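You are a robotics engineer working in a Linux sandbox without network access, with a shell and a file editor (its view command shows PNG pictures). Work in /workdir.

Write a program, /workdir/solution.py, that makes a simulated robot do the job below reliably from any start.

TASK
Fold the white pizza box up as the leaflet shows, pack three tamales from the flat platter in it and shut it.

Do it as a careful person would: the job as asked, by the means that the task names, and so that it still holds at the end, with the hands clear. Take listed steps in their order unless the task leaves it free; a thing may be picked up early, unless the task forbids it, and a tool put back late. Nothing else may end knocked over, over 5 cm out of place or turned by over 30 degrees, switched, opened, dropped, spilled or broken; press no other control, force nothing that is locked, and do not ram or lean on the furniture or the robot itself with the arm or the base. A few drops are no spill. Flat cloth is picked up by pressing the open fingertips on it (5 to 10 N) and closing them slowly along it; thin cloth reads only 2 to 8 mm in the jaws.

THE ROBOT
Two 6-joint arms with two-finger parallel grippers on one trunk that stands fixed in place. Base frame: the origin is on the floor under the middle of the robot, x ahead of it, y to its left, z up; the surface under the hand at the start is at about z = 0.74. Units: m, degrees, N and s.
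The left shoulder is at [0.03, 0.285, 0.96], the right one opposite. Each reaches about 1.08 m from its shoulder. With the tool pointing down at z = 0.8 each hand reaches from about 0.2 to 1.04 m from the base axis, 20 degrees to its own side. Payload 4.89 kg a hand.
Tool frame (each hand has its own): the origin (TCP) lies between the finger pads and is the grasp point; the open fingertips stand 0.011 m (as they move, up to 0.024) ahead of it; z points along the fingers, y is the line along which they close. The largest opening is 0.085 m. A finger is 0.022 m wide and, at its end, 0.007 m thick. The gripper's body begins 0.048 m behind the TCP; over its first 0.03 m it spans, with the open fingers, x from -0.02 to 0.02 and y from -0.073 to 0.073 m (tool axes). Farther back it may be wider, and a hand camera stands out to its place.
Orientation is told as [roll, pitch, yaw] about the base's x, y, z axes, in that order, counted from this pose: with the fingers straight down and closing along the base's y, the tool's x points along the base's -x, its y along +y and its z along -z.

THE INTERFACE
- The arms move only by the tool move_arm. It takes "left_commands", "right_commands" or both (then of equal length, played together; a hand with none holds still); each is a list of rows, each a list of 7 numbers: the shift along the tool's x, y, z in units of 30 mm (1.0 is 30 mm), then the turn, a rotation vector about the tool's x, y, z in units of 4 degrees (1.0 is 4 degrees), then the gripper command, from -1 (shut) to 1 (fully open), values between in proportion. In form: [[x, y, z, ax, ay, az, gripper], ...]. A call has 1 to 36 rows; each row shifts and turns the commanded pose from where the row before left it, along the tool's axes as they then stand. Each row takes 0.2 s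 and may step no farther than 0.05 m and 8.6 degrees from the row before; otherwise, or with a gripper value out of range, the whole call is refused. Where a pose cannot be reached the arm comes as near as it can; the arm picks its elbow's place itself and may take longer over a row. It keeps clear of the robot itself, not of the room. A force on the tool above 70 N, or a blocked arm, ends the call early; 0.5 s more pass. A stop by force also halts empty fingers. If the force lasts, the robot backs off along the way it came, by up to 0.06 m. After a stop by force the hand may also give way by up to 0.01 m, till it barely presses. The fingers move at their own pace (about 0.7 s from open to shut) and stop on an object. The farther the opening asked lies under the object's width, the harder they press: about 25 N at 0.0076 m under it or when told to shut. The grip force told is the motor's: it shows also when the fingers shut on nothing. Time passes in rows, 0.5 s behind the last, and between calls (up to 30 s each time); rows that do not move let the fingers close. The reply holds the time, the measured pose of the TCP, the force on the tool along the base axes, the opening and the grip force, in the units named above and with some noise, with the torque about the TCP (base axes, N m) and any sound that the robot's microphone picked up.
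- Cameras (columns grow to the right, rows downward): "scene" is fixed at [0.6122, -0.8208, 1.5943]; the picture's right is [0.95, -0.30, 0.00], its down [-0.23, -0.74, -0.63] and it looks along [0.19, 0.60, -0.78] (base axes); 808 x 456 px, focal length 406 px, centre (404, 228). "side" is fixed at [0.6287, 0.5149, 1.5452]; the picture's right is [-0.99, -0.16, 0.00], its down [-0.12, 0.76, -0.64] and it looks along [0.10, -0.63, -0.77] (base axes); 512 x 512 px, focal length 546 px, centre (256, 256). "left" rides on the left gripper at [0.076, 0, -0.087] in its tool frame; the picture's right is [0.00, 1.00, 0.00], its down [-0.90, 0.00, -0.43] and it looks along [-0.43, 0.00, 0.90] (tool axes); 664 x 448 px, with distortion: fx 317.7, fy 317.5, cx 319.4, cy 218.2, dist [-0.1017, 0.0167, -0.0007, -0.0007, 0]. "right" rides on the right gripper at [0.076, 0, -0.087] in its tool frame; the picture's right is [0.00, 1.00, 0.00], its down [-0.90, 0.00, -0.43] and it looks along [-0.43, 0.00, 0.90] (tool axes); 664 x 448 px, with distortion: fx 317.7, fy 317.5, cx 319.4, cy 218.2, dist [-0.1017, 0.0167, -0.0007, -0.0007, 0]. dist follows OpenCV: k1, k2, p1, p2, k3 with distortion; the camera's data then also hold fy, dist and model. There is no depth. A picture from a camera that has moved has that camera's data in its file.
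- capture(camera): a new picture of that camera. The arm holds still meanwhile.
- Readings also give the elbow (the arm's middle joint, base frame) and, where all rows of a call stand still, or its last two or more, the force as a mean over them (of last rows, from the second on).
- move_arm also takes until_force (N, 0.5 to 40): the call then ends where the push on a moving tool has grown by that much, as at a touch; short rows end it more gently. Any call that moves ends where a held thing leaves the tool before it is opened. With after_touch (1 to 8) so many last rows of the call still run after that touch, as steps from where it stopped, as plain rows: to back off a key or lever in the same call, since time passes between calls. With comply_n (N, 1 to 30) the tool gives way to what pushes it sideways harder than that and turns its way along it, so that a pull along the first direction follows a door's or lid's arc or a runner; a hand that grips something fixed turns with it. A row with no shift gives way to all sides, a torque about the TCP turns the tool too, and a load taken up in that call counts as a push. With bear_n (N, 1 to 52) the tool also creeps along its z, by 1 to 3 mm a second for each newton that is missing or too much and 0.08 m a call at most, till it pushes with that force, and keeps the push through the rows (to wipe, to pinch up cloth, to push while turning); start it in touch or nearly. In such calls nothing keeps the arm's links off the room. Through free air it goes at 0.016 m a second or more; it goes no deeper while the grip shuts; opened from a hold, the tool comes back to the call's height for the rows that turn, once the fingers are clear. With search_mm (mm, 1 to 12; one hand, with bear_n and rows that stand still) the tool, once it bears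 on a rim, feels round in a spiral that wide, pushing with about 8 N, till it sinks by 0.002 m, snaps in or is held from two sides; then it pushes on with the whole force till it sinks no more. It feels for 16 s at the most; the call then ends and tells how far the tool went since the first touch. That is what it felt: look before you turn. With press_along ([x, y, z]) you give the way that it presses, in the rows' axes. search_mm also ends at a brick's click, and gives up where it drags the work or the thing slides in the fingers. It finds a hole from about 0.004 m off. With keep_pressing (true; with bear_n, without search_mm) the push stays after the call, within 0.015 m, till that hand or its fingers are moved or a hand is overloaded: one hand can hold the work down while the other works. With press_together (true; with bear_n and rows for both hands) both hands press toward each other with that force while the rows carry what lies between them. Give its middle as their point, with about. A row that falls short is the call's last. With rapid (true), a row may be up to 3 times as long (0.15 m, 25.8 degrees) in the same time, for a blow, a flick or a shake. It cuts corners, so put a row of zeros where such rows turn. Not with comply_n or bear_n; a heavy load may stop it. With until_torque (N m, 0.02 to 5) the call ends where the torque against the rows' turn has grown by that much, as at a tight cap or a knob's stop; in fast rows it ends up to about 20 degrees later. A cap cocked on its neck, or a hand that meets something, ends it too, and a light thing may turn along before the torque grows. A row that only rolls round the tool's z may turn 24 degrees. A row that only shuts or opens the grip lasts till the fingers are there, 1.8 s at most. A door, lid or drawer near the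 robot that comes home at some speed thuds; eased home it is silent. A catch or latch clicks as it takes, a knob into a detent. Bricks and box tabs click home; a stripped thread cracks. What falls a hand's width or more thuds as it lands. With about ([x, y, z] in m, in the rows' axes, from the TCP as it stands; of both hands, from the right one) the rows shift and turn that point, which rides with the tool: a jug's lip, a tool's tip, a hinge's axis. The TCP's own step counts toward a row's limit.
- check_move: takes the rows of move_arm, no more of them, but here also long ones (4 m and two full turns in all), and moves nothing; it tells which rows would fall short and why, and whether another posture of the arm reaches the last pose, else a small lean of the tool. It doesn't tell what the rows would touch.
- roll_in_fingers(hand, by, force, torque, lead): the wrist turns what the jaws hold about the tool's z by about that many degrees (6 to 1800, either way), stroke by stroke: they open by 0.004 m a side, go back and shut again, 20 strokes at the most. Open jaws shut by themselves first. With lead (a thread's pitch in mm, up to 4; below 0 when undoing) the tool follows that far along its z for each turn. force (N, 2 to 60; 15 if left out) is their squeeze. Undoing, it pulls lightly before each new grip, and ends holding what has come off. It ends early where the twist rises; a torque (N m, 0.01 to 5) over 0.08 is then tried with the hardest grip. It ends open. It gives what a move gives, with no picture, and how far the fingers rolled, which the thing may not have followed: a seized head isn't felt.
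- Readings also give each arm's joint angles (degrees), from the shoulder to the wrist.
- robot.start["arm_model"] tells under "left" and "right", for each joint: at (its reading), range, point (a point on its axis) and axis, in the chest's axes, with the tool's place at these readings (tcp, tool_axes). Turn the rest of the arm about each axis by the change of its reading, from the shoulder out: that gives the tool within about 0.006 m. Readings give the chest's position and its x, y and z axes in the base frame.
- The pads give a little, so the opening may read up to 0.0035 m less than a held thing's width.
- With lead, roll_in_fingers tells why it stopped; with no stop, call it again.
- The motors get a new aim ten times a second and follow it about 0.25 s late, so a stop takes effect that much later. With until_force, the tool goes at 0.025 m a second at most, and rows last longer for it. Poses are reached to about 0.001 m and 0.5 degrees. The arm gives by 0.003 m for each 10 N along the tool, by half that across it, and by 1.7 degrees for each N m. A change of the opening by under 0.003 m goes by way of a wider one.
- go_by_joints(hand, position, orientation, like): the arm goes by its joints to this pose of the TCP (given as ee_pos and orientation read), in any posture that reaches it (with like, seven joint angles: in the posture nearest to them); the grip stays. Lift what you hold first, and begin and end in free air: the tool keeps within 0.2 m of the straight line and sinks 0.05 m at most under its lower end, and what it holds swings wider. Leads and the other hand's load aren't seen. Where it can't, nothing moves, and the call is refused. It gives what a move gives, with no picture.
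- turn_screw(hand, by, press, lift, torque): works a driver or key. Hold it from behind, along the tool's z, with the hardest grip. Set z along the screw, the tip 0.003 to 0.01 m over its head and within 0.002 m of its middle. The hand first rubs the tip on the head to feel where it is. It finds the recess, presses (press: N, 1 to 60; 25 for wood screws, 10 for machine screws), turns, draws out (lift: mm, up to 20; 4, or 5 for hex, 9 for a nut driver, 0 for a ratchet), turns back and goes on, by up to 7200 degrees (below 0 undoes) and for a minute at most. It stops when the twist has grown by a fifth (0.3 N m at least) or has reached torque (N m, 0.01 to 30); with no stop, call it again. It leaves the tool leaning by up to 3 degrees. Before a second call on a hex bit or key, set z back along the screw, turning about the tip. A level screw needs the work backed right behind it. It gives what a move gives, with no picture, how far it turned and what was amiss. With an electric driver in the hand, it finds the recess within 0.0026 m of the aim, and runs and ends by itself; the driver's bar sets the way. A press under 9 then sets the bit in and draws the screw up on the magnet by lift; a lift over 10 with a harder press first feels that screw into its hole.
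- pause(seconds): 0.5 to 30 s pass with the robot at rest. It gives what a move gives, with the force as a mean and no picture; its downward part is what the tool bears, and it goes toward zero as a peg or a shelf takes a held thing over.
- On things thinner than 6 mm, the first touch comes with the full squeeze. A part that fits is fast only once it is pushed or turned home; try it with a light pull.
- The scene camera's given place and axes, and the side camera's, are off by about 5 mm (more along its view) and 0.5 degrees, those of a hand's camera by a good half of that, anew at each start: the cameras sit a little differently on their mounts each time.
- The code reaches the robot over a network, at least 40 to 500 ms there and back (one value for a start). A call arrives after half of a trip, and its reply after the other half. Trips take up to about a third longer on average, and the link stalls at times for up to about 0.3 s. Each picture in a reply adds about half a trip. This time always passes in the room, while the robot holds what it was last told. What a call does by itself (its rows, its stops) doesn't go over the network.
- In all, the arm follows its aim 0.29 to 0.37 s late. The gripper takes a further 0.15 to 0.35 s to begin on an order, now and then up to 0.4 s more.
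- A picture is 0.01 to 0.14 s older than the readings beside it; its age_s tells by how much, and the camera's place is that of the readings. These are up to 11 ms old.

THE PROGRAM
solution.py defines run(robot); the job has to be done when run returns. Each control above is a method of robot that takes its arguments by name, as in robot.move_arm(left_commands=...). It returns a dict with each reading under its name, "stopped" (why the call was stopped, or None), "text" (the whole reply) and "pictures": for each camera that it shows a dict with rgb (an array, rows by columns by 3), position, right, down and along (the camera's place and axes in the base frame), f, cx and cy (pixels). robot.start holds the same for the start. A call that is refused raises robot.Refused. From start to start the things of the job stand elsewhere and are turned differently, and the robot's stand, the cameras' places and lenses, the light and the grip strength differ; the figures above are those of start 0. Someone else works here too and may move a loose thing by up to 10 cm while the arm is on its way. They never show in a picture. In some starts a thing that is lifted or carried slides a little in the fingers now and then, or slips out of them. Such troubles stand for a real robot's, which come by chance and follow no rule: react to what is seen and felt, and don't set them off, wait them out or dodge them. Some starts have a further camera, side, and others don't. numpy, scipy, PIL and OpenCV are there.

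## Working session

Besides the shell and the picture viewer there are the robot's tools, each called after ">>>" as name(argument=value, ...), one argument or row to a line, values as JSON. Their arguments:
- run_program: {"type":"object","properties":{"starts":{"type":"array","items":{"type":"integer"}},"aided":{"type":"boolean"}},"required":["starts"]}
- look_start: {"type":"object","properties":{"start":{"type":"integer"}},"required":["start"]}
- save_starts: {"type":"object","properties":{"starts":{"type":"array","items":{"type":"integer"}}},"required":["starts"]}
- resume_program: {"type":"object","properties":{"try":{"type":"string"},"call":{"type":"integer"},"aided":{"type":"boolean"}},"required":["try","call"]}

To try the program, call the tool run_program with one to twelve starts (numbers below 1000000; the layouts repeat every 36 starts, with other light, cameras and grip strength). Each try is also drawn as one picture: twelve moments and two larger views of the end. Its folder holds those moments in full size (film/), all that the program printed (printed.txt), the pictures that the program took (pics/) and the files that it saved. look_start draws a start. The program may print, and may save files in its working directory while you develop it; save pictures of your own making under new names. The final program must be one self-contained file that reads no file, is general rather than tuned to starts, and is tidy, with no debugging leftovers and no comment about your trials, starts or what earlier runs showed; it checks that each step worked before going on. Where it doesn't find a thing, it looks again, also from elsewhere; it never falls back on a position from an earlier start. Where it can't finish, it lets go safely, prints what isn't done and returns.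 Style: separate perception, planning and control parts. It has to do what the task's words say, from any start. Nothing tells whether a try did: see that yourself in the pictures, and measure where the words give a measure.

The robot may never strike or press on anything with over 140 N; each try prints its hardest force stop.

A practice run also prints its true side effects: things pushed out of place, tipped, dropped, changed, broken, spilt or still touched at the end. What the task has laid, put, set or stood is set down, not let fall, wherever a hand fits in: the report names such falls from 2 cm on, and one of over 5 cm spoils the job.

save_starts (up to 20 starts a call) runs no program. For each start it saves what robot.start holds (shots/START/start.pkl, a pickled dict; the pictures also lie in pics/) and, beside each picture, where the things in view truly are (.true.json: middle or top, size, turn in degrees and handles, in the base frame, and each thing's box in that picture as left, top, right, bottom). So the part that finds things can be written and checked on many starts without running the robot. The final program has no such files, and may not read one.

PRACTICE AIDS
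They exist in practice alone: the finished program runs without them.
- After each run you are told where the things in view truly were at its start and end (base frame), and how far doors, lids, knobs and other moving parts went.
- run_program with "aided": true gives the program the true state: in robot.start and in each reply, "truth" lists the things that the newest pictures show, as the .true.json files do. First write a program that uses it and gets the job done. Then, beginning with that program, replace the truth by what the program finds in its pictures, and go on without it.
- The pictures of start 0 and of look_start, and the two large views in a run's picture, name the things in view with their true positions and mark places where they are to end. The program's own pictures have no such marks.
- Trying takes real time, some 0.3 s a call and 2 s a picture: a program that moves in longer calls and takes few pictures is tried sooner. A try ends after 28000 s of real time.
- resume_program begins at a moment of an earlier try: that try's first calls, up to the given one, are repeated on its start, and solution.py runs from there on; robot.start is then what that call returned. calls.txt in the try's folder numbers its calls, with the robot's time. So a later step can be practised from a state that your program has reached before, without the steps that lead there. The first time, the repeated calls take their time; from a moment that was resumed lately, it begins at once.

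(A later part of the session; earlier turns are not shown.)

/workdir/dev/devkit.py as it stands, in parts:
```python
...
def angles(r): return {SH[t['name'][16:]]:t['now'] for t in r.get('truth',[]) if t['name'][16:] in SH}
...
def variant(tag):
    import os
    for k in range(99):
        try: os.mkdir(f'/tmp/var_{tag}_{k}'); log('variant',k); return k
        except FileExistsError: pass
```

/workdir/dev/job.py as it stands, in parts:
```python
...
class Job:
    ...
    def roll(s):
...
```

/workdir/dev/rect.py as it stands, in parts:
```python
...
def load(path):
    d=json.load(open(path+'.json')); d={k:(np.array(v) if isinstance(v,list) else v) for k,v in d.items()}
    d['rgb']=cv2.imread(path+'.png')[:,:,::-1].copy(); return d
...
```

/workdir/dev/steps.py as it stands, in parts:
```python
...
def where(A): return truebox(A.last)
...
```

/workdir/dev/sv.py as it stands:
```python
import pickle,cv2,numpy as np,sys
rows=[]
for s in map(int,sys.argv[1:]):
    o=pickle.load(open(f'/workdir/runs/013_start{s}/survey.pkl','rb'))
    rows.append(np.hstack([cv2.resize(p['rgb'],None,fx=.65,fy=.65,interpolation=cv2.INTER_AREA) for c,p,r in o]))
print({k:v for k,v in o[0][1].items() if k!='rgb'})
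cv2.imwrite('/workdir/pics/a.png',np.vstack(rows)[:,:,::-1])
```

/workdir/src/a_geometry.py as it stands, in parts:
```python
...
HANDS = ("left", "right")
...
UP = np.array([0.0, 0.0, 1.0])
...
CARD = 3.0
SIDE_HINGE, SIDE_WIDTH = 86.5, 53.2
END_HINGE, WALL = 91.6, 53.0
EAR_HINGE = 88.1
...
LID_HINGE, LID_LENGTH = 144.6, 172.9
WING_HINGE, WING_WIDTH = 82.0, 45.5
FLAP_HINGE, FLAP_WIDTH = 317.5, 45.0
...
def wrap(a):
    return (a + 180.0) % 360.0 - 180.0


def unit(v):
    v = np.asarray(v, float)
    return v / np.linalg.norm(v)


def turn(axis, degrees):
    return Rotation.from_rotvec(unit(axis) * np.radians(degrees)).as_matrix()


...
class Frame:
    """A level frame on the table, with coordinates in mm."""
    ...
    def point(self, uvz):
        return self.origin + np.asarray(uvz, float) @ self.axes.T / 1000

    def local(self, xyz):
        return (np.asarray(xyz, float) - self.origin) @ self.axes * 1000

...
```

View /workdir/pics/a.png

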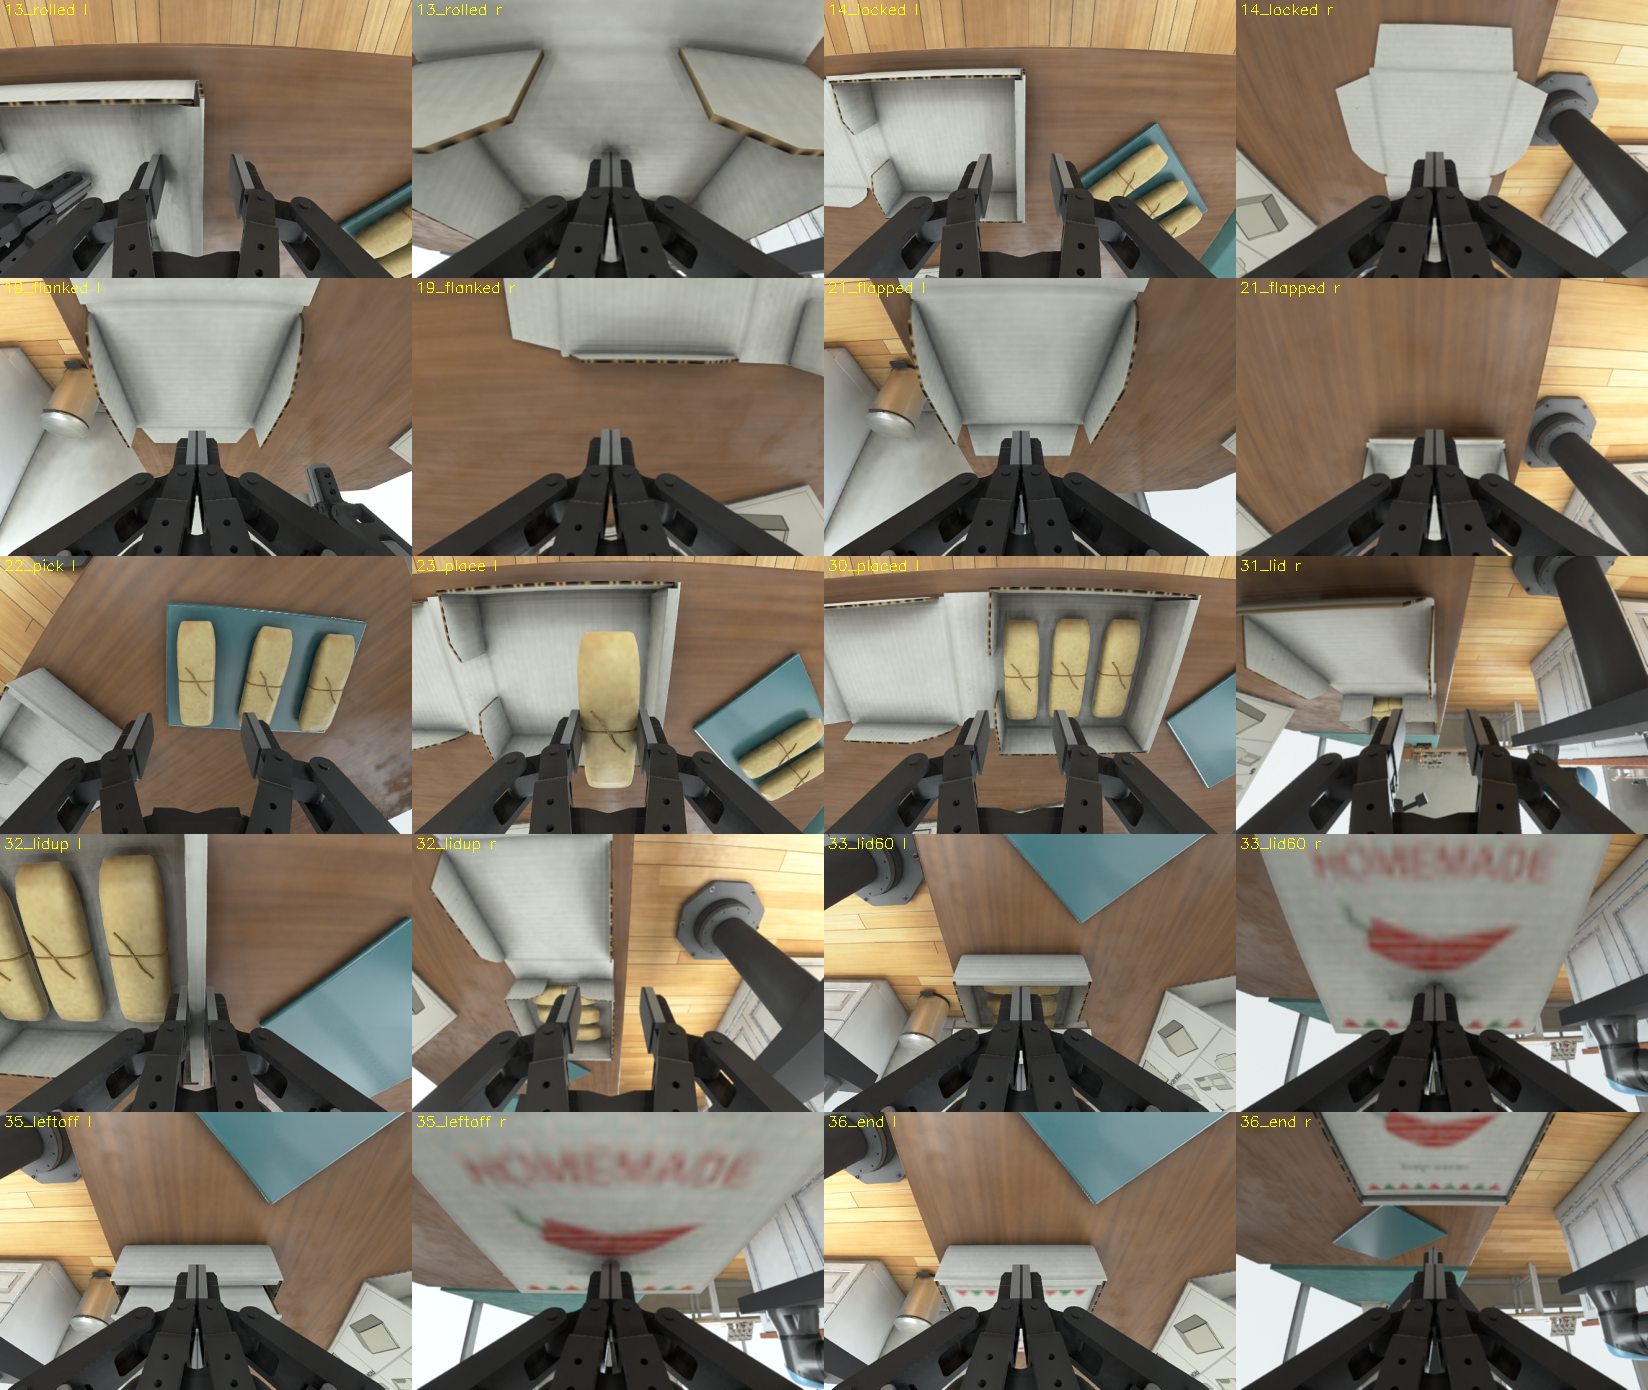

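```bash
cd /workdir; cat dev/edges.py; python3 - <<'E'
import pickle,json,glob,numpy as np
L=pickle.load(open('dev/layouts.pkl','rb'))
print(type(L)); 
for k,v in (L.items() if isinstance(L,dict) else enumerate(L)): print(k,str(v)[:200].replace('\n',' '))
E
python3 dev/sv.py 2 5 29 >/dev/null
```

```text
import sys,pickle,json,numpy as np,cv2,os,warnings; warnings.simplefilter('ignore')
sys.path.insert(0,'dev'); from rect import project
def edge(pics):
    xs=np.arange(0.42,0.85,0.002); ys=np.arange(-0.5,0.4,0.006); X,Y=np.meshgrid(xs,ys); P=np.dstack([X,Y,X*0+0.74]); G=[]
    for p in pics:
        m=project(p,P).astype(np.float32); im=cv2.remap(p['rgb'].astype(np.float32),m[...,0],m[...,1],cv2.INTER_LINEAR,borderValue=(np.nan,)*3)
        im[((P-p['position'])@p['along'])<0.6*np.linalg.norm(P-p['position'],axis=2)]=np.nan
        wood=(im[...,0]>1.25*im[...,2])&(im[...,0]>40); L=np.log(im[...,1]+5); L[~wood]=np.nan
        G.append(L[:,:-4]-L[:,4:])
    G=np.vstack(G); s=np.nansum(np.clip(G,-.3,.3),0); i=s.argmax(); return xs[i+2]
out={}
for s in range(36):
    S=pickle.load(open(f'shots/{s}/start.pkl','rb')); e=edge(list(S['pictures'].values())); e2=None
    f=f'runs/013_start{s}/survey.pkl'
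    if os.path.exists(f): e2=edge([p for c,p,r in pickle.load(open(f,'rb'))[:2]])
    T=[]
    for c in S['pictures']:
        d=json.load(open(f'shots/{s}/pics/000_{c}.true.json')); T+=d if isinstance(d,list) else d['things']
    box=[t for t in T if t['name']=='white pizza box'][0]; tam=list({tuple(t['centre'][:2]):(*t['centre'][:2],t['yaw']) for t in T if t['name']=='tamale'}.values())
    a=np.array(tam); d=a[a[:,1].argmax(),:2]-a[a[:,1].argmin(),:2] if np.ptp(a[:,1])>np.ptp(a[:,0]) else a[a[:,0].argmax(),:2]-a[a[:,0].argmin(),:2]; d/=np.linalg.norm(d); n=np.array([-d[1],d[0]])
    C=a[:,:2].mean(0); pl=np.array([C+d*.11*i+n*.075*j for i,j in((1,1),(1,-1),(-1,-1),(-1,1))])
    e=e2 or e; out[s]=dict(edge=float(e),box=(*box['centre'][:2],box['yaw']),tam=tam,platter=pl)
    pts=np.vstack([np.linspace(pl[i],pl[(i+1)%4],30) for i in range(4)])
    lim=lambda w:pts[np.abs(pts[:,0]-e-0.1)<w,1].min(initial=0.6)
    print(s,round(e,3),e2 and round(e2,3),out[s]['box'],'platter y lim',round(lim(.105),3),round(lim(.16),3))
pickle.dump(out,open('dev/layouts.pkl','wb'))
<class 'dict'>
0 {'edge': 0.5740000000000001, 'box': (0.751, -0.257, -171.0), 'tam': [(0.725, 0.111, 137.0), (0.835, 0.214, 136.0), (0.78, 0.162, 131.0)], 'platter': array([[0.80903214, 0.2922646 ],        [0.91155707
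1 {'edge': 0.6160000000000001, 'box': (0.76, -0.084, 160.0), 'tam': [(0.881, 0.356, -50.0), (0.76, 0.267, -51.0), (0.82, 0.311, -56.0)], 'platter': array([[0.86450585, 0.43692708],        [0.95338348, 0
2 {'edge': 0.6620000000000001, 'box': (0.845, -0.123, 146.0), 'tam': [(0.917, 0.254, 141.0), (0.868, 0.198, 136.0), (0.818, 0.142, 142.0)], 'platter': array([[0.88432414, 0.33008909],        [0.99671192
3 {'edge': 0.6120000000000001, 'box': (0.781, -0.102, 146.0), 'tam': [(0.78, 0.176, 115.0), (0.92, 0.229, 114.0), (0.85, 0.202, 109.0)], 'platter': array([[0.92632116, 0.31142082],        [0.97942867, 0
4 {'edge': 0.6640000000000001, 'box': (0.825, -0.168, 178.0), 'tam': [(0.856, 0.215, 35.0), (0.901, 0.155, 40.0), (0.81, 0.275, 41.0)], 'platter': array([[0.72944003, 0.25733008],        [0.84896025, 0.
5 {'edge': 0.6640000000000001, 'box': (0.78, 0.052, 175.0), 'tam': [(0.982, 0.244, -162.0), (0.964, 0.317, -168.0), (0.946, 0.389, -163.0)], 'platter': array([[0.86470423, 0.40535348],        [1.0102844
6 {'edge': 0.6120000000000001, 'box': (0.745, -0.103, 165.0), 'tam': [(0.925, 0.29, 140.0), (0.823, 0.181, 141.0), (0.874, 0.235, 135.0)], 'platter': array([[0.89439769, 0.36689676],        [1.00392223,
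7 {'edge': 0.6160000000000001, 'box': (0.763, -0.062, -160.0), 'tam': [(0.776, 0.33, -111.0), (0.844, 0.299, -116.0), (0.913, 0.268, -110.0)], 'platter': array([[0.97547111, 0.32197571],        [0.91362
8 {'edge': 0.562, 'box': (0.812, -0.187, 144.0), 'tam': [(0.769, 0.152, -144.0), (0.69, 0.279, -145.0), (0.729, 0.215, -150.0)], 'platter': array([[0.60754767, 0.26912228],        [0.73491615, 0.3483515
9 {'edge': 0.6680000000000001, 'box': (0.841, -0.178, 158.0), 'tam': [(0.851, 0.237, -131.0), (0.793, 0.284, -126.0), (0.909, 0.19, -125.0)], 'platter': array([[0.98368137, 0.22601578],        [0.889243
10 {'edge': 0.56, 'box': (0.71, -0.215, 173.0), 'tam': [(0.843, 0.136, 18.0), (0.868, 0.065, 23.0), (0.818, 0.207, 24.0)], 'platter': array([[0.73572359, 0.2148465 ],        [0.87720889, 0.26466527],    
11 {'edge': 0.5640000000000001, 'box': (0.795, -0.225, 174.0), 'tam': [(0.854, 0.113, -18.0), (0.882, 0.183, -23.0), (0.909, 0.253, -17.0)], 'platter': array([[0.85208207, 0.31280659],        [0.99169479
12 {'edge': 0.6160000000000001, 'box': (0.769, -0.18, -151.0), 'tam': [(0.772, 0.233, 44.0), (0.82, 0.175, 38.0), (0.868, 0.118, 43.0)], 'platter': array([[0.69193198, 0.2117144 ],        [0.80708305, 0.
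13 {'edge': 0.6140000000000001, 'box': (0.737, -0.105, -171.0), 'tam': [(0.891, 0.323, -17.0), (0.864, 0.253, -23.0), (0.837, 0.183, -18.0)], 'platter': array([[0.8336108 , 0.38262059],        [0.9735610
14 {'edge': 0.5660000000000001, 'box': (0.697, -0.225, 163.0), 'tam': [(0.863, 0.139, -119.0), (0.93, 0.104, -113.0), (0.796, 0.174, -114.0)], 'platter': array([[0.99522473, 0.15454418],        [0.925772
15 {'edge': 0.6040000000000001, 'box': (0.779, -0.097, -158.0), 'tam': [(0.92, 0.119, -29.0), (0.999, 0.246, -28.0), (0.96, 0.182, -34.0)], 'platter': array([[0.95408385, 0.3153515 ],        [1.08145233,
16 {'edge': 0.5640000000000001, 'box': (0.859, -0.248, 180.0), 'tam': [(0.754, 0.193, -172.0), (0.767, 0.119, -166.0), (0.741, 0.266, -167.0)], 'platter': array([[0.66098788, 0.28792287],        [0.80869
17 {'edge': 0.6140000000000001, 'box': (0.819, -0.176, 165.0), 'tam': [(0.916, 0.302, 157.0), (0.882, 0.234, 152.0), (0.849, 0.167, 158.0)], 'platter': array([[0.86405339, 0.36620768],        [0.99841594
18 {'edge': 0.6080000000000001, 'box': (0.743, -0.191, -164.0), 'tam': [(0.812, 0.19, 55.0), (0.749, 0.231, 61.0), (0.874, 0.149, 60.0)], 'platter': array([[0.94478076, 0.19237465],        [0.86250421, 0
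19 {'edge': 0.6060000000000001, 'box': (0.821, -0.1, -175.0), 'tam': [(0.764, 0.313, -129.0), (0.82, 0.263, -134.0), (0.875, 0.212, -128.0)], 'platter': array([[0.95150223, 0.24410907],        [0.8505515
20 {'edge': 0.6080000000000001, 'box': (0.794, -0.188, -154.0), 'tam': [(0.74, 0.223, -115.0), (0.872, 0.152, -114.0), (0.806, 0.188, -120.0)], 'platter': array([[0.93840302, 0.20161085],        [0.86734
21 {'edge': 0.5640000000000001, 'box': (0.749, -0.223, 165.0), 'tam': [(0.779, 0.173, -24.0), (0.807, 0.242, -18.0), (0.751, 0.103, -19.0)], 'platter': array([[0.75053946, 0.30272434],        [0.88967247
22 {'edge': 0.5660000000000001, 'box': (0.793, -0.224, 177.0), 'tam': [(0.834, 0.169, -49.0), (0.888, 0.22, -43.0), (0.779, 0.117, -44.0)], 'platter': array([[0.86210632, 0.29872891],        [0.96512922,
23 {'edge': 0.56, 'box': (0.771, -0.221, 137.0), 'tam': [(0.918, 0.137, -95.0), (0.844, 0.148, -101.0), (0.769, 0.16, -96.0)], 'platter': array([[0.96382077, 0.20567434],        [0.94093744, 0.0574301 ],
24 {'edge': 0.5760000000000001, 'box': (0.724, -0.243, 168.0), 'tam': [(0.947, 0.201, 128.0), (0.824, 0.115, 129.0), (0.886, 0.158, 123.0)], 'platter': array([[0.93284047, 0.28249752],        [1.01879273
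25 {'edge': 0.5660000000000001, 'box': (0.713, -0.234, 147.0), 'tam': [(0.76, 0.198, 113.0), (0.692, 0.167, 119.0), (0.828, 0.229, 118.0)], 'platter': array([[0.82897903, 0.31187227],        [0.89120066,
26 {'edge': 0.6540000000000001, 'box': (0.794, -0.102, -174.0), 'tam': [(0.952, 0.258, 119.0), (0.888, 0.219, 125.0), (1.016, 0.296, 124.0)], 'platter': array([[1.00759819, 0.37863708],        [1.0849201
27 {'edge': 0.6020000000000001, 'box': (0.771, -0.14, -180.0), 'tam': [(0.808, 0.215, 32.0), (0.767, 0.277, 38.0), (0.85, 0.152, 37.0)], 'platter': array([[0.68500503, 0.26481773],        [0.80996616, 0.
28 {'edge': 0.562, 'box': (0.775, -0.2, 172.0), 'tam': [(0.703, 0.108, -18.0), (0.757, 0.248, -17.0), (0.73, 0.178, -23.0)], 'platter': array([[0.6996108 , 0.30762059],        [0.83956105, 0.25363978],  
29 {'edge': 0.6160000000000001, 'box': (0.753, -0.199, 0.0), 'tam': [(0.956, 0.241, 88.0), (0.881, 0.248, 83.0), (0.806, 0.256, 89.0)], 'platter': array([[0.99791687, 0.31201571],        [0.98299131, 0.1
30 {'edge': 0.562, 'box': (0.835, -0.236, 176.0), 'tam': [(0.847, 0.149, -42.0), (0.799, 0.092, -37.0), (0.895, 0.207, -36.0)], 'platter': array([[0.85991695, 0.28184051],        [0.97506802, 0.1857144 ]
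31 {'edge': 0.5640000000000001, 'box': (0.736, -0.179, -170.0), 'tam': [(0.851, 0.2, -164.0), (0.828, 0.272, -159.0), (0.875, 0.129, -158.0)], 'platter': array([[0.74573678, 0.28141581],        [0.888237
32 {'edge': 0.6060000000000001, 'box': (0.775, -0.036, -148.0), 'tam': [(0.908, 0.3, -170.0), (0.917, 0.226, -175.0), (0.926, 0.151, -169.0)], 'platter': array([[0.82934868, 0.32587768],        [0.978265
33 {'edge': 0.562, 'box': (0.74, -0.155, -178.0), 'tam': [(0.783, 0.27, -125.0), (0.901, 0.178, -124.0), (0.842, 0.224, -130.0)], 'platter': array([[0.97486443, 0.21551218],        [0.88263459, 0.0972173
34 {'edge': 0.556, 'box': (0.789, -0.215, 166.0), 'tam': [(0.829, 0.144, 85.0), (0.755, 0.154, 80.0), (0.681, 0.164, 86.0)], 'platter': array([[0.87405301, 0.21359346],        [0.85396533, 0.0649446 ],  
35 {'edge': 0.6100000000000001, 'box': (0.788, -0.103, 143.0), 'tam': [(0.722, 0.166, -30.0), (0.804, 0.292, -29.0), (0.763, 0.229, -35.0)], 'platter': array([[0.76013968, 0.36210454],        [0.88586061
```

View /workdir/pics/a.png

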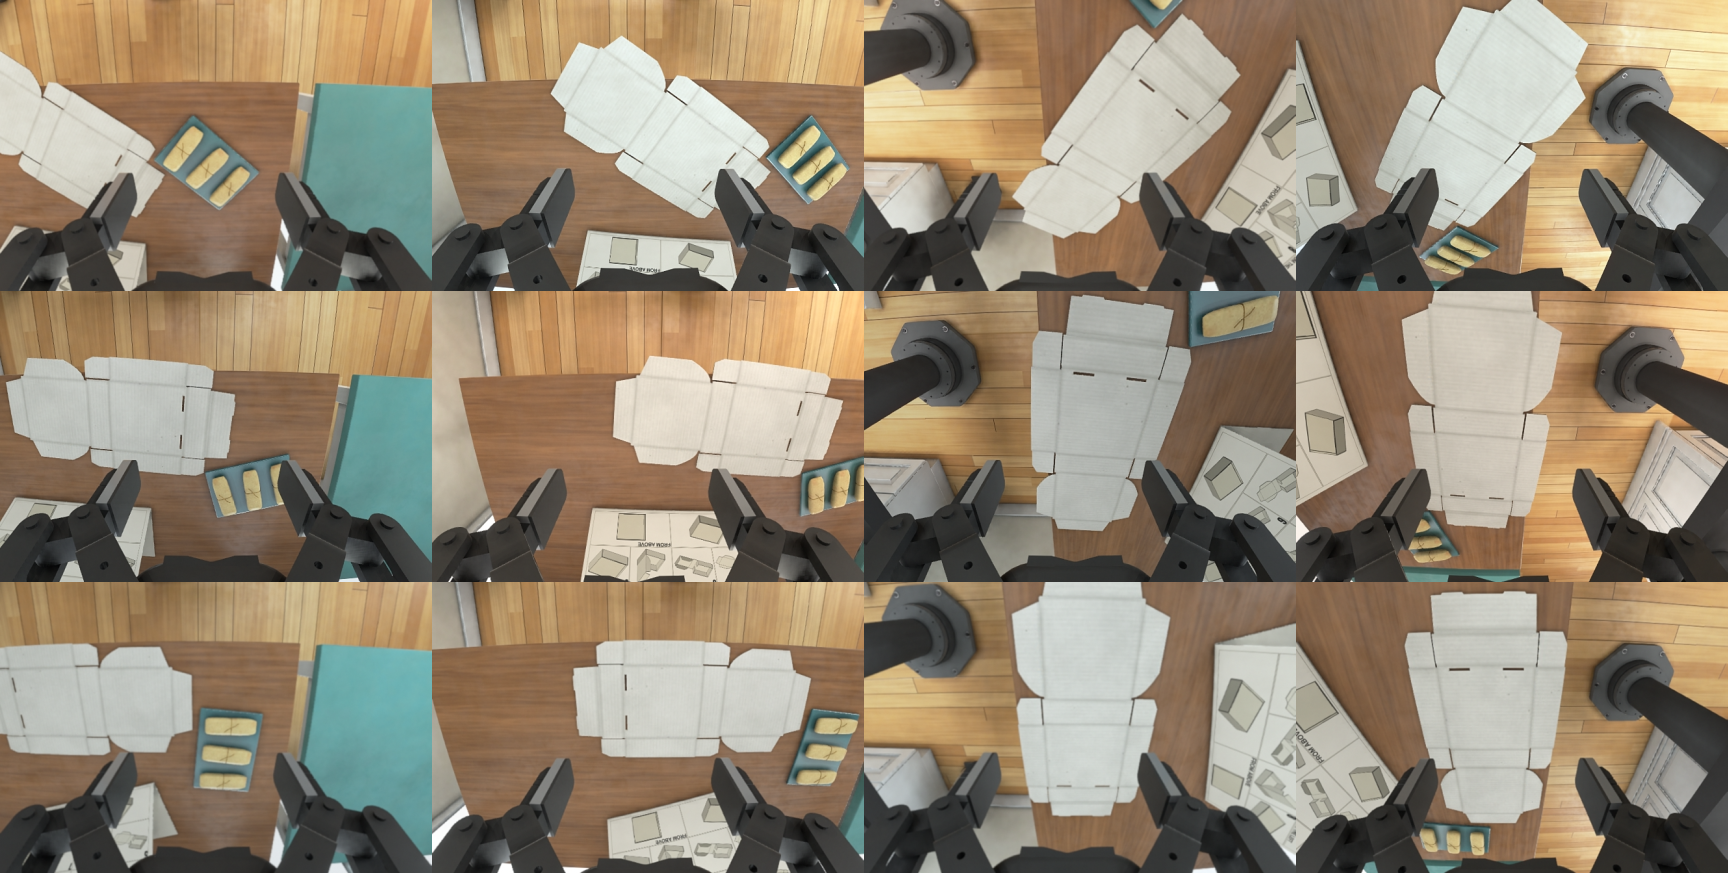

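```bash
cd /workdir; mkdir -p old; cp -r src dev/job.py dev/devkit.py old/; cat > src/b_box.py <<'E'


# ============================================================== the box as a model

def _panels():
    """For each panel: its parent, a point on its crease, the axis it folds about and its flat outline."""
    def both_ways(half):
        return half + [(-u, v) for u, v in half[::-1]]

    def strip(u, v0, v1):
        return both_ways([(u, v0), (u, v1)])

    inner = [(83.5, -151.4), (81, -202.6), (65, -202.6), (63, -205), (33, -205), (31, -202.6)]
    ear = [(89.9, EAR_HINGE), (137.8, EAR_HINGE), (137.8, 130), (128, 148), (89.9, 148)]
    wing = [(82, 151.5), (88, 153), (98, 160), (110, 172), (120, 187), (127.5, 201), (127.5, 294), (82, 312)]
    side = [(SIDE_HINGE, -EAR_HINGE), (139.7, -EAR_HINGE), (139.7, EAR_HINGE), (SIDE_HINGE, EAR_HINGE)]
    panels = {
        "floor": (None, (0, 0), (1, 0), strip(SIDE_HINGE, -END_HINGE, END_HINGE)),
        "front": ("floor", (0, -END_HINGE), (-1, 0), strip(87.5, -144.6, -END_HINGE)),
        "top": ("front", (0, -144.6), (-1, 0), strip(84, -151.4, -144.6)),
        "inner": ("top", (0, -151.4), (-1, 0), both_ways(inner)),
        "back": ("floor", (0, END_HINGE), (1, 0), strip(SIDE_HINGE, END_HINGE, LID_HINGE)),
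        "lid": ("back", (0, LID_HINGE), (1, 0), strip(WING_HINGE, LID_HINGE, FLAP_HINGE)),
        "flap": ("lid", (0, FLAP_HINGE), (1, 0), both_ways([(79, FLAP_HINGE), (66, FLAP_HINGE + FLAP_WIDTH)])),
    }
    for s in (1, -1):
        panels["side", s] = ("floor", (s * SIDE_HINGE, 0), (0, -s), [(s * u, v) for u, v in side])
        panels["wing", s] = ("lid", (s * WING_HINGE, 0), (0, -s), [(s * u, v) for u, v in wing])
        for e in (1, -1):
            panels["ear", s, e] = (("side", s), (0, e * EAR_HINGE), (e, 0), [(s * u, e * v) for u, v in ear])
    return panels


PANELS = _panels()
SLOTS = [[(s * 30, -87.3), (s * 66, -87.3), (s * 66, -83), (s * 30, -83)] for s in (1, -1)]


class Blank:
    """The flat card: which panel lies where, and points along the rims of both its faces."""

    CORNER, GRAIN = np.array([-150.0, -215.0]), 0.5

    def __init__(self, spacing=5.0):
        outlines = [np.array(panel[3], float) for panel in PANELS.values()]
        holes = [np.array(slot, float) for slot in SLOTS]
        self.map = np.full((1180, 600), -1, np.int16)
        for number, outline in [*enumerate(outlines), *((-1, hole) for hole in holes)]:
            cv2.fillPoly(self.map, [np.int32(np.round((outline - self.CORNER) / self.GRAIN * 16))], number, shift=4)
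        rims = []
        for number, outline in [*enumerate(outlines), *((0, hole) for hole in holes)]:
            for a, b in zip(outline, np.roll(outline, -1, axis=0)):
                count = int(np.linalg.norm(b - a) / spacing)
                normal = unit([b[1] - a[1], a[0] - b[0]])
                if self.panel_at((a + b) / 2 + 1.2 * normal) == number:
                    normal = -normal
                rims += [(number, *(a + (b - a) * (i + 0.5) / count), z, *normal, 0)
                         for i in range(count) for z in (0.0, CARD)]
        rims = np.array(rims)
        self.panel, self.points, self.outward = rims[:, 0].astype(int), rims[:, 1:4], rims[:, 4:]
        self.facing = np.outer(np.sign(self.points[:, 2] - CARD / 2), UP)
        self.is_cut = self.panel_at((self.points + 1.2 * self.outward)[:, :2]) < 0

    def panel_at(self, uv):
        cell = np.clip(np.round((uv - self.CORNER) / self.GRAIN), 0, [599, 1179]).astype(int)
        return self.map[cell[..., 1], cell[..., 0]]


BLANK = Blank()


class Box:
    """Where the box lies and how far each crease is folded (degrees)."""

    def __init__(self, frame, angles=None):
        self.frame = frame
        self.angles = {**dict.fromkeys(PANELS, 0.0), **(angles or {})}
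        placed = {None: (np.eye(3), np.zeros(3))}
        for name, (parent, crease, axis, _) in PANELS.items():
            fold, pivot = turn((*axis, 0), self.angles[name]), np.array([*crease, CARD / 2])
            axes, offset = placed[parent]
            placed[name] = (axes @ fold, axes @ (pivot - fold @ pivot) + offset)
        self.axes = frame.axes @ np.array([placed[name][0] for name in PANELS])
        self.offsets = frame.point(np.array([placed[name][1] for name in PANELS]))

    def changed(self, du=0.0, dv=0.0, dyaw=0.0, angles=None):
        frame = Frame(self.frame.point((du, dv, 0)), self.frame.yaw + dyaw)
        return Box(frame, {**self.angles, **(angles or {})})

    def directions(self, rim, flat):
        return np.einsum("nij,nj->ni", self.axes[BLANK.panel[rim]], flat[rim])

    def points(self, rim):
        return self.directions(rim, BLANK.points) / 1000 + self.offsets[BLANK.panel[rim]]

    def first_hit(self, eye, targets):
        """How far along the rays from eye to targets the first face lies; 1 is at the target."""
        start = np.einsum("pji,pj->pi", self.axes, eye - self.offsets)[:, None] * 1000
        ray = np.einsum("pji,nj->pni", self.axes, targets - eye) * 1000
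        face = np.where(start[..., 2] > CARD / 2, CARD, 0.0)
        along = (face - start[..., 2]) / np.where(np.abs(ray[..., 2]) < 1e-6, 1e-6, ray[..., 2])
        hit = BLANK.panel_at(start[..., :2] + along[..., None] * ray[..., :2]) == np.arange(len(PANELS))[:, None]
        return np.where(hit & (along > 0), along, np.inf).min(axis=0)
E
cat > src/c_perception.py <<'E'


# ====================================================================== perception

def look_up(image, pixels):
    """Interpolated values of an image at an array of pixels; 0 outside of it."""
    flat = pixels.reshape(-1, 2).astype(np.float32)
    padded = np.zeros((len(flat) // 1000 + 1, 1000, 2), np.float32)
    padded.reshape(-1, 2)[:len(flat)] = flat
    values = cv2.remap(image, padded, None, cv2.INTER_LINEAR)
    return values.reshape(-1, *image.shape[2:])[:len(flat)].reshape(pixels.shape[:-1] + image.shape[2:])


class View:
    """One picture of a hand camera.  `mount` corrects its given place: a shift (mm) and a turn (degrees)."""

    def __init__(self, picture, hand, opening, mount):
        self.picture, self.hand, self.mount = picture, hand, mount
        self.rgb = cv2.GaussianBlur(picture["rgb"].astype(np.float32), (0, 0), 0.8)
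        rows, columns = np.indices(self.rgb.shape[:2])
        x, y = np.abs(columns - picture["cx"]) / picture["f"], (rows - picture["cy"]) / picture["f"]
        fingers = (y > 0.04) & (x < 0.16 + 0.0045 * opening + 1.9 * np.maximum(0, y - 0.24))
        between = (y < 0.5) & (x < 0.0036 * opening - 0.05)
        self.clear = np.float32(~fingers | between)
        red, green, blue = cv2.split(self.rgb)
        self.paleness = blue - 0.75 * red
        card = (blue > 0.8 * red) & (green < 1.25 * red) & (green > 70)
        wood = (blue < 0.72 * red) & (red > 50)
        self.cardness = (np.float32(card) - wood) * self.clear

    def camera(self, nudge=0.0):
        mount = self.mount + nudge
        axes = np.column_stack([self.picture[key] for key in ("right", "down", "along")])
        return (self.picture["position"] + axes @ mount[:3] / 1000,
                axes @ Rotation.from_rotvec(mount[3:], degrees=True).as_matrix())

    def project(self, points, nudge=0.0):
        eye, axes = self.camera(nudge)
        x, y, z = np.moveaxis((points - eye) @ axes, -1, 0)
        z = np.maximum(z, 1e-3)
        x, y = x / z, y / z
        r = np.minimum(x * x + y * y, 3.0)
        k1, k2, p1, p2, k3 = self.picture.get("dist", (0, 0, 0, 0, 0))
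        radial = 1 + r * (k1 + r * (k2 + r * k3))
        x, y = x * radial + 2 * p1 * x * y + p2 * (r + 2 * x * x), y * radial + 2 * p2 * x * y + p1 * (r + 2 * y * y)
        return np.stack([self.picture["cx"] + self.picture["f"] * x,
                         self.picture["cy"] + self.picture.get("fy", self.picture["f"]) * y], axis=-1)


class Rims:
    """The places in a view where a white face of the box should end against something brown."""

    def __init__(self, view, box, panels=None, anywhere=False):
        self.view = view
        eye, _ = view.camera()
        numbers = [i for i, name in enumerate(PANELS) if panels is None or name in panels]
        rim = np.flatnonzero(np.isin(BLANK.panel, numbers))
        points, outward, facing = box.points(rim), box.directions(rim, BLANK.outward), box.directions(rim, BLANK.facing)
        distance = np.linalg.norm(eye - points, axis=1, keepdims=True)
        sight, pixel = (eye - points) / distance, distance / view.picture["f"]
        edgewise = np.cross(outward, facing)
        across = np.cross(sight, edgewise)
        across /= np.linalg.norm(across, axis=1, keepdims=True) + 1e-9
        across *= np.sign(np.sum(across * outward, axis=1, keepdims=True))
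        cut_width = -np.sum(across * facing, axis=1) * CARD / 1000 / pixel[:, 0] * BLANK.is_cut[rim]
        pixels = view.project(points)
        keep = (np.sum(sight * facing, axis=1) > 0.1) & (anywhere | (look_up(view.clear, pixels) > 0.99))
        rim, points, across, pixel, cut_width, pixels, edgewise, sight = (
            a[keep] for a in (rim, points, across, pixel, cut_width, pixels, edgewise, sight))
        beyond = box.first_hit(eye, points + 2.5 * pixel * across)
        self.is_outline = np.isinf(beyond)
        keep = (box.first_hit(eye, points - 1.5 * pixel * across) > 0.97) & (
            self.is_outline | ((cut_width > 1.5) & (beyond > 0.985)))
        tangent = view.project(points + edgewise * 0.001) - pixels
        normal = tangent[:, ::-1] * (1, -1) / (np.linalg.norm(tangent, axis=1, keepdims=True) + 1e-9)
        stretch = np.sum(normal * (view.project(points + across * 0.001) - pixels), axis=1)
        self.rim, self.points, self.across, self.pixels = rim[keep], points[keep], across[keep], pixels[keep]
        self.normals, self.per_mm = (normal * np.sign(stretch)[:, None])[keep], np.abs(stretch)[keep]
        self.is_outline = self.is_outline[keep]

    def measure(self, reach):
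        """Offsets (pixels) of the edges that the picture shows within `reach` mm, and which rims have one."""
        limit = (reach * self.per_mm + 1.0)[:, None]
        half = int(min(limit.max(initial=0), 40)) + 4
        steps = np.arange(-half, half + 1.0)
        pixels = self.pixels[:, None] + steps[:, None] * self.normals[:, None]
        pale, clear = look_up(self.view.paleness, pixels), look_up(self.view.clear, pixels) > 0.99
        drop = pale[:, :-2] - pale[:, 2:]
        before, middle, after, steps = drop[:, :-2], drop[:, 1:-1], drop[:, 2:], steps[2:-2]
        is_edge = ((middle > 7) & (middle >= before) & (middle > after) & (pale[:, :-4] > 0)
                   & (pale[:, 4:] < 0.5 * pale[:, :-4]) & clear[:, :-4] & clear[:, 4:] & (np.abs(steps) <= limit))
        merit = is_edge * np.minimum(middle, 30) * np.exp(-(steps / limit) ** 2)
        best = np.arange(len(merit)), merit.argmax(axis=1)
        bend = np.minimum(before[best] - 2 * middle[best] + after[best], -1e-6)
        return steps[best[1]] + np.clip((before[best] - after[best]) / (2 * bend), -1, 1), is_edge[best]


def search_pose(views, box, shifts, turns, width):
    """The pose, among shifts (mm) and turns (degrees) of the box, with card inside its outline and wood outside."""
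    moves = np.column_stack([shifts, np.zeros(len(shifts))]) @ box.frame.axes.T / 1000
    scores = np.zeros((len(turns), len(shifts)))
    for view in views:
        rims = Rims(view, box, anywhere=True)
        chosen = np.flatnonzero(rims.is_outline & BLANK.is_cut[rims.rim] | rims.is_outline)
        chosen = chosen[::max(1, int(width / 3))]
        for sign in (1, -1):
            probes = rims.points[chosen] - sign * width / 1000 * rims.across[chosen] - box.frame.origin
            for i, angle in enumerate(turns):
                points = box.frame.origin + probes @ turn(UP, angle).T + moves[:, None]
                scores[i] += sign * look_up(view.cardness, view.project(points)).sum(axis=1)
    scores -= 0.02 * (np.linalg.norm(shifts, axis=1) + 3 * np.abs(wrap(np.array(turns)))[:, None]) / width
    i, j = np.unravel_index(scores.argmax(), scores.shape)
    return box.changed(*shifts[j], turns[i])


def grid(reach, step):
    line = np.arange(-reach, reach + step / 2, step)
    return np.array([(a, b) for a in line for b in line if np.hypot(a, b) <= reach * 1.05])


def search_angle(views, box, name, angles):
    """The box with that crease at the angle, among those given, where its panel's rims show best."""
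    def support(candidate):
        return sum(np.sum(Rims(view, candidate, [name]).measure(1.5)[1] - 0.4) for view in views)

    return max((box.changed(angles={name: angle}) for angle in angles), key=support)


class Fit:
    """Adjusts the box, its loose creases and, if asked, the cameras' mounts till its rims lie on the edges seen."""

    MOUNT_SPREAD = np.array([3.0, 3.0, 3.0, 0.4, 0.4, 0.4])

    def __init__(self, views, box, loose=(), calibrate=False, reaches=(5, 3, 1.5, 1)):
        self.views, self.box, self.loose = views, box, list(loose)
        self.mounts = {view.hand: view.mount for view in views} if calibrate else {}
        for reach in reaches:
            self._adjust(reach)
        rims = [Rims(view, self.box) for view in views]
        panels = np.concatenate([BLANK.panel[r.rim] for r in rims])
        found = np.concatenate([r.measure(0.7)[1] for r in rims])
        self.found, self.share = found.sum(), found.sum() / max(1, len(found))
        self.seen = {name: (found[panels == i].sum(), np.sum(panels == i)) for i, name in enumerate(PANELS)}

    def _adjust(self, reach):
        box = self.box
        variants = [box.changed(*step) for step in np.eye(3) * 0.1]
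        variants += [box.changed(angles={name: box.angles[name] + 0.1}) for name in self.loose]
        slopes, offsets, scales = [], [], []
        for view in self.views:
            rims = Rims(view, box)
            offset, found = rims.measure(reach)
            moved = [view.project(variant.points(rims.rim)) for variant in variants]
            moved += [view.project(rims.points, nudge) if hand == view.hand else rims.pixels
                      for hand in self.mounts for nudge in np.eye(6) * 0.1]
            slope = np.sum((np.array(moved) - rims.pixels) * rims.normals, axis=2).T / 0.1
            slopes.append(np.column_stack([slope, np.ones(len(slope))])[found])
            offsets.append(offset[found])
            scales.append(np.hypot(0.5, rims.per_mm * np.where(BLANK.is_cut[rims.rim], 0.4, 1.2))[found])
        slope, offset, scale = np.vstack(slopes), np.concatenate(offsets), np.concatenate(scales)
        spread = np.concatenate([[15, 15, 6], [10] * len(self.loose), *[self.MOUNT_SPREAD] * len(self.mounts), [0.4]])
        prior = np.concatenate([np.zeros(len(variants)), *self.mounts.values(), [0]])
        step = np.zeros(len(spread))
        for lenience in (3 * reach, reach, 1.5, 1.5):
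            weight = 0.2 / (scale ** 2 + ((offset - slope @ step) / lenience) ** 2)
            information = slope.T @ (slope * weight[:, None]) + np.diag(spread ** -2.0)
            step = np.linalg.solve(information, slope.T @ (weight * offset) - prior / spread ** 2)
        doubt = np.sqrt(np.diag(np.linalg.inv(information)))
        self.pose_doubt = np.hypot(np.hypot(*doubt[:2]), 2 * doubt[2])
        self.doubt = dict(zip(self.loose, doubt[3:]))
        self.box = box.changed(*step[:3], {name: box.angles[name] + d for name, d in zip(self.loose, step[3:])})
        for i, mount in enumerate(self.mounts.values()):
            mount += step[len(variants) + 6 * i:][:6]
E
cat > dev/vt.py <<'E'
import sys,time,pickle,glob,json; np=None
for _f in ('src/a_geometry.py','src/b_box.py','src/c_perception.py'): exec(open('/workdir/'+_f).read())
np.set_printoptions(precision=2,suppress=True,linewidth=160)
NM={'right side':('side',1),'left side':('side',-1),'right front ear':('ear',1,-1),'left front ear':('ear',-1,-1),'right back ear':('ear',1,1),'left back ear':('ear',-1,1),'front wall':'front','wall top':'top','inner wall':'inner','back wall':'back','lid':'lid','right lid wing':('wing',1),'left lid wing':('wing',-1),'lid flap':'flap'}
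PIV={'right side':(86.5,0),'left side':(-86.5,0),'front wall':(0,-91.6),'back wall':(0,91.6)}
def tbox(truths,prev=None):
    T={t['name'][16:]:t for tr in truths for t in tr if t['name'].startswith('white pizza box')}
    ang=dict(prev.angles) if prev else {}
    ang.update({NM[n]:t['now'] for n,t in T.items() if n in NM})
    if '' not in T: return Box(prev.frame,ang)
    a=[(0,0)];b=[T['']['centre'][:2]]
    for n,uv in PIV.items():
        if n in T: a.append(uv); b.append(T[n]['pivot'][:2])
    if 'lid' in T and abs(ang.get('back',0))<2:
        for n,uv in {'lid':(0,144.6),'lid flap':(0,317.5)}.items():
            if n in T and abs(ang['lid'])<2: a.append(uv); b.append(T[n]['pivot'][:2])
    a=np.array(a)/1000; b=np.array(b); y0=np.radians(T['']['yaw'])
    H=(a-a.mean(0)).T@(b-b.mean(0))+0.005*np.array([[np.cos(y0),np.sin(y0)],[0,0]])
    y=np.arctan2(H[0,1]-H[1,0],H[0,0]+H[1,1]); R=np.array([[np.cos(y),-np.sin(y)],[np.sin(y),np.cos(y)]])
    return Box(Frame([*(b.mean(0)-R@a.mean(0)),0.74],np.degrees(y)),ang)
def err(b,t): return np.array([*t.frame.local(b.frame.origin)[:2],wrap(b.frame.yaw-t.frame.yaw)])
def draw(view,box,sc=1.5,reach=1.0):
    im=view.picture['rgb'].copy(); im=(im*(0.6+0.4*view.clear[...,None])).astype(np.uint8); im=cv2.resize(im,None,fx=sc,fy=sc,interpolation=cv2.INTER_CUBIC); r=Rims(view,box); o,f=r.measure(reach)
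    for p,ok,c in zip(r.pixels,f,BLANK.is_cut[r.rim]): cv2.circle(im,tuple(np.int32(((p+.5)*sc-.5)*16)),20,((0,255,0) if c else (0,200,255)) if ok else (255,0,0),-1,cv2.LINE_AA,4)
    return im
def sheet(F,cols,path='/workdir/pics/a.png'):
    F=F+[F[0]*0]*(-len(F)%cols); cv2.imwrite(path,np.vstack([np.hstack(F[i:i+cols]) for i in range(0,len(F),cols)])[:,:,::-1])
E
cat > dev/v1.py <<'E'
exec(open('/workdir/dev/vt.py').read())
print(len(BLANK.points))
for s in [1,2,3,4,5,6,7,8,9,10,11,29]:
    o=pickle.load(open(f'/workdir/runs/013_start{s}/survey.pkl','rb')); M={h:np.zeros(6) for h in HANDS}
    V=[View(p,c,85,M[c]) for c,p,r in o]; T=tbox([r['truth'] for c,p,r in o]); t0=time.time()
    b=Box(Frame([0.8,-0.12,0.74],180))
    b=search_pose(V[:2],b,grid(280,20),np.arange(0,360,8),18); t1=time.time(); e1=err(b,T)
    b=search_pose(V[:2],b,grid(24,4),np.arange(-6,6.1,1.5),5); e2=err(b,T); t2=time.time()
    f=Fit(V[:2],b); t3=time.time(); g=Fit(V,f.box,calibrate=True,reaches=(8,5,3,2,1,1))
    print(s,e1,e2,err(f.box,T),err(g.box,T),f'{f.share:.2f} {g.share:.2f} {g.pose_doubt:.2f}',M['left'],M['right'],np.diff([t0,t1,t2,t3,time.time()]))
    if s==3: sheet([draw(v,g.box,1.3) for v in V],2)
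E
python3 dev/v1.py
```

```text
2364
1 [ 1.43 -3.56  3.92] [-2.83  0.15 -0.58] [-1.95  0.25  0.12] [-0.25 -0.34 -0.07] 0.92 0.95 0.32 [-1.02 -0.98  1.6   0.31  0.15 -0.15] [ 3.5  -0.49 -1.88  0.09 -0.26  0.23] [1.06 0.22 0.15 0.45]
2 [6.18 0.45 2.17] [6.18 0.45 0.67] [ 5.73  0.81 -0.15] [-0.4  -0.36  0.1 ] 0.68 0.97 0.38 [ 1.73  1.58 -1.75  0.01 -0.09  0.04] [-2.46  3.35 -0.32 -0.33 -0.01 -0.31] [1.04 0.22 0.15 0.43]
3 [ 2.42 -1.04  2.37] [-1.74  2.79 -0.63] [ 0.65  3.09 -0.8 ] [ 0.21  1.57 -0.16] 0.48 0.91 0.36 [ 1.69  0.55  1.78  0.01 -0.07  0.2 ] [ 1.55 -0.17  2.1  -0.39 -0.48  0.02] [1.03 0.23 0.16 0.46]
4 [ 5.08 -8.14  1.94] [ 0.82 -0.28  0.44] [2.01 2.14 0.04] [-0.55 -1.08  0.17] 0.79 0.94 0.39 [ 0.57  2.06 -1.66  0.03 -0.29  0.01] [ 0.85  2.42 -1.29 -0.05  0.22 -0.13] [1.08 0.22 0.15 0.44]
5 [ 0.71 -7.86 -2.92] [1.12 0.13 0.08] [-0.08 -0.4   0.13] [ 0.64 -0.5  -0.23] 0.52 0.95 0.30 [-0.29  2.57 -3.26 -0.34  0.02  0.01] [ 2.86  0.58  1.63  0.36 -0.33  0.25] [1.04 0.23 0.17 0.45]
6 [ 5.36 -1.28 -1.21] [ 1.36 -1.19  0.29] [1.62 0.93 0.1 ] [-0.01  0.77  0.02] 0.66 0.93 0.31 [-3.02  0.06  2.83  0.04  0.09 -0.31] [ 1.49  0.18 -4.79 -0.2   0.    0.  ] [1.06 0.23 0.16 0.48]
7 [ 2.09 -3.03  3.62] [-2.16  0.71 -0.88] [-3.59 -0.01 -0.38] [ 0.38 -0.28  0.19] 0.58 0.94 0.31 [ 0.35  1.28 -5.1  -0.29  0.15 -0.06] [ 2.46  0.81 -4.42  0.31 -0.29 -0.58] [1.06 0.23 0.17 0.51]
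8 [13.68  1.46  4.26] [ 1.71  0.57 -0.24] [-2.29  2.38 -0.26] [-0.58 -1.13 -0.15] 0.67 0.94 0.35 [ 0.38  2.56 -4.21 -0.31  0.02 -0.13] [ 2.08 -0.2   1.98 -0.06  0.16 -0.11] [1.01 0.21 0.14 0.38]
9 [ 0.6   2.14 -1.95] [-3.4   2.27 -0.45] [-4.41  2.31 -0.03] [-0.65 -0.42 -0.03] 0.86 0.94 0.39 [ 2.33 -3.04 -1.65  0.17  0.27 -0.26] [ 2.32 -1.77  1.82  0.06  0.04  0.14] [0.94 0.21 0.12 0.37]
10 [ 11.46 -13.61  -0.83] [ 3.63 -1.49  0.67] [ 2.91 -0.04  0.22] [0.1  0.86 0.04] 0.85 0.94 0.28 [ 1.28  0.64  1.56 -0.42  0.08  0.14] [-0.42  2.31  2.43  0.06 -0.13  0.09] [0.91 0.22 0.14 0.48]
11 [-4.47 -5.48 -1.7 ] [ 3.76  2.28 -0.2 ] [ 0.09  2.74 -0.01] [0.03 0.5  0.01] 0.78 0.94 0.36 [ 3.1   1.16  4.42 -0.17 -0.12 -0.09] [ 2.29  2.1  -1.93  0.22 -0.01 -0.05] [1.08 0.23 0.15 0.47]
29 [ 6.57 -1.1   4.24] [-1.41 -1.69 -0.26] [0.97 0.88 0.25] [ 0.57 -0.06  0.17] 0.88 0.93 0.29 [ 0.75  2.63 -3.25  0.28  0.19 -0.2 ] [-1.43 -0.98 -1.78 -0.01  0.01  0.09] [1.11 0.22 0.17 0.51]
```

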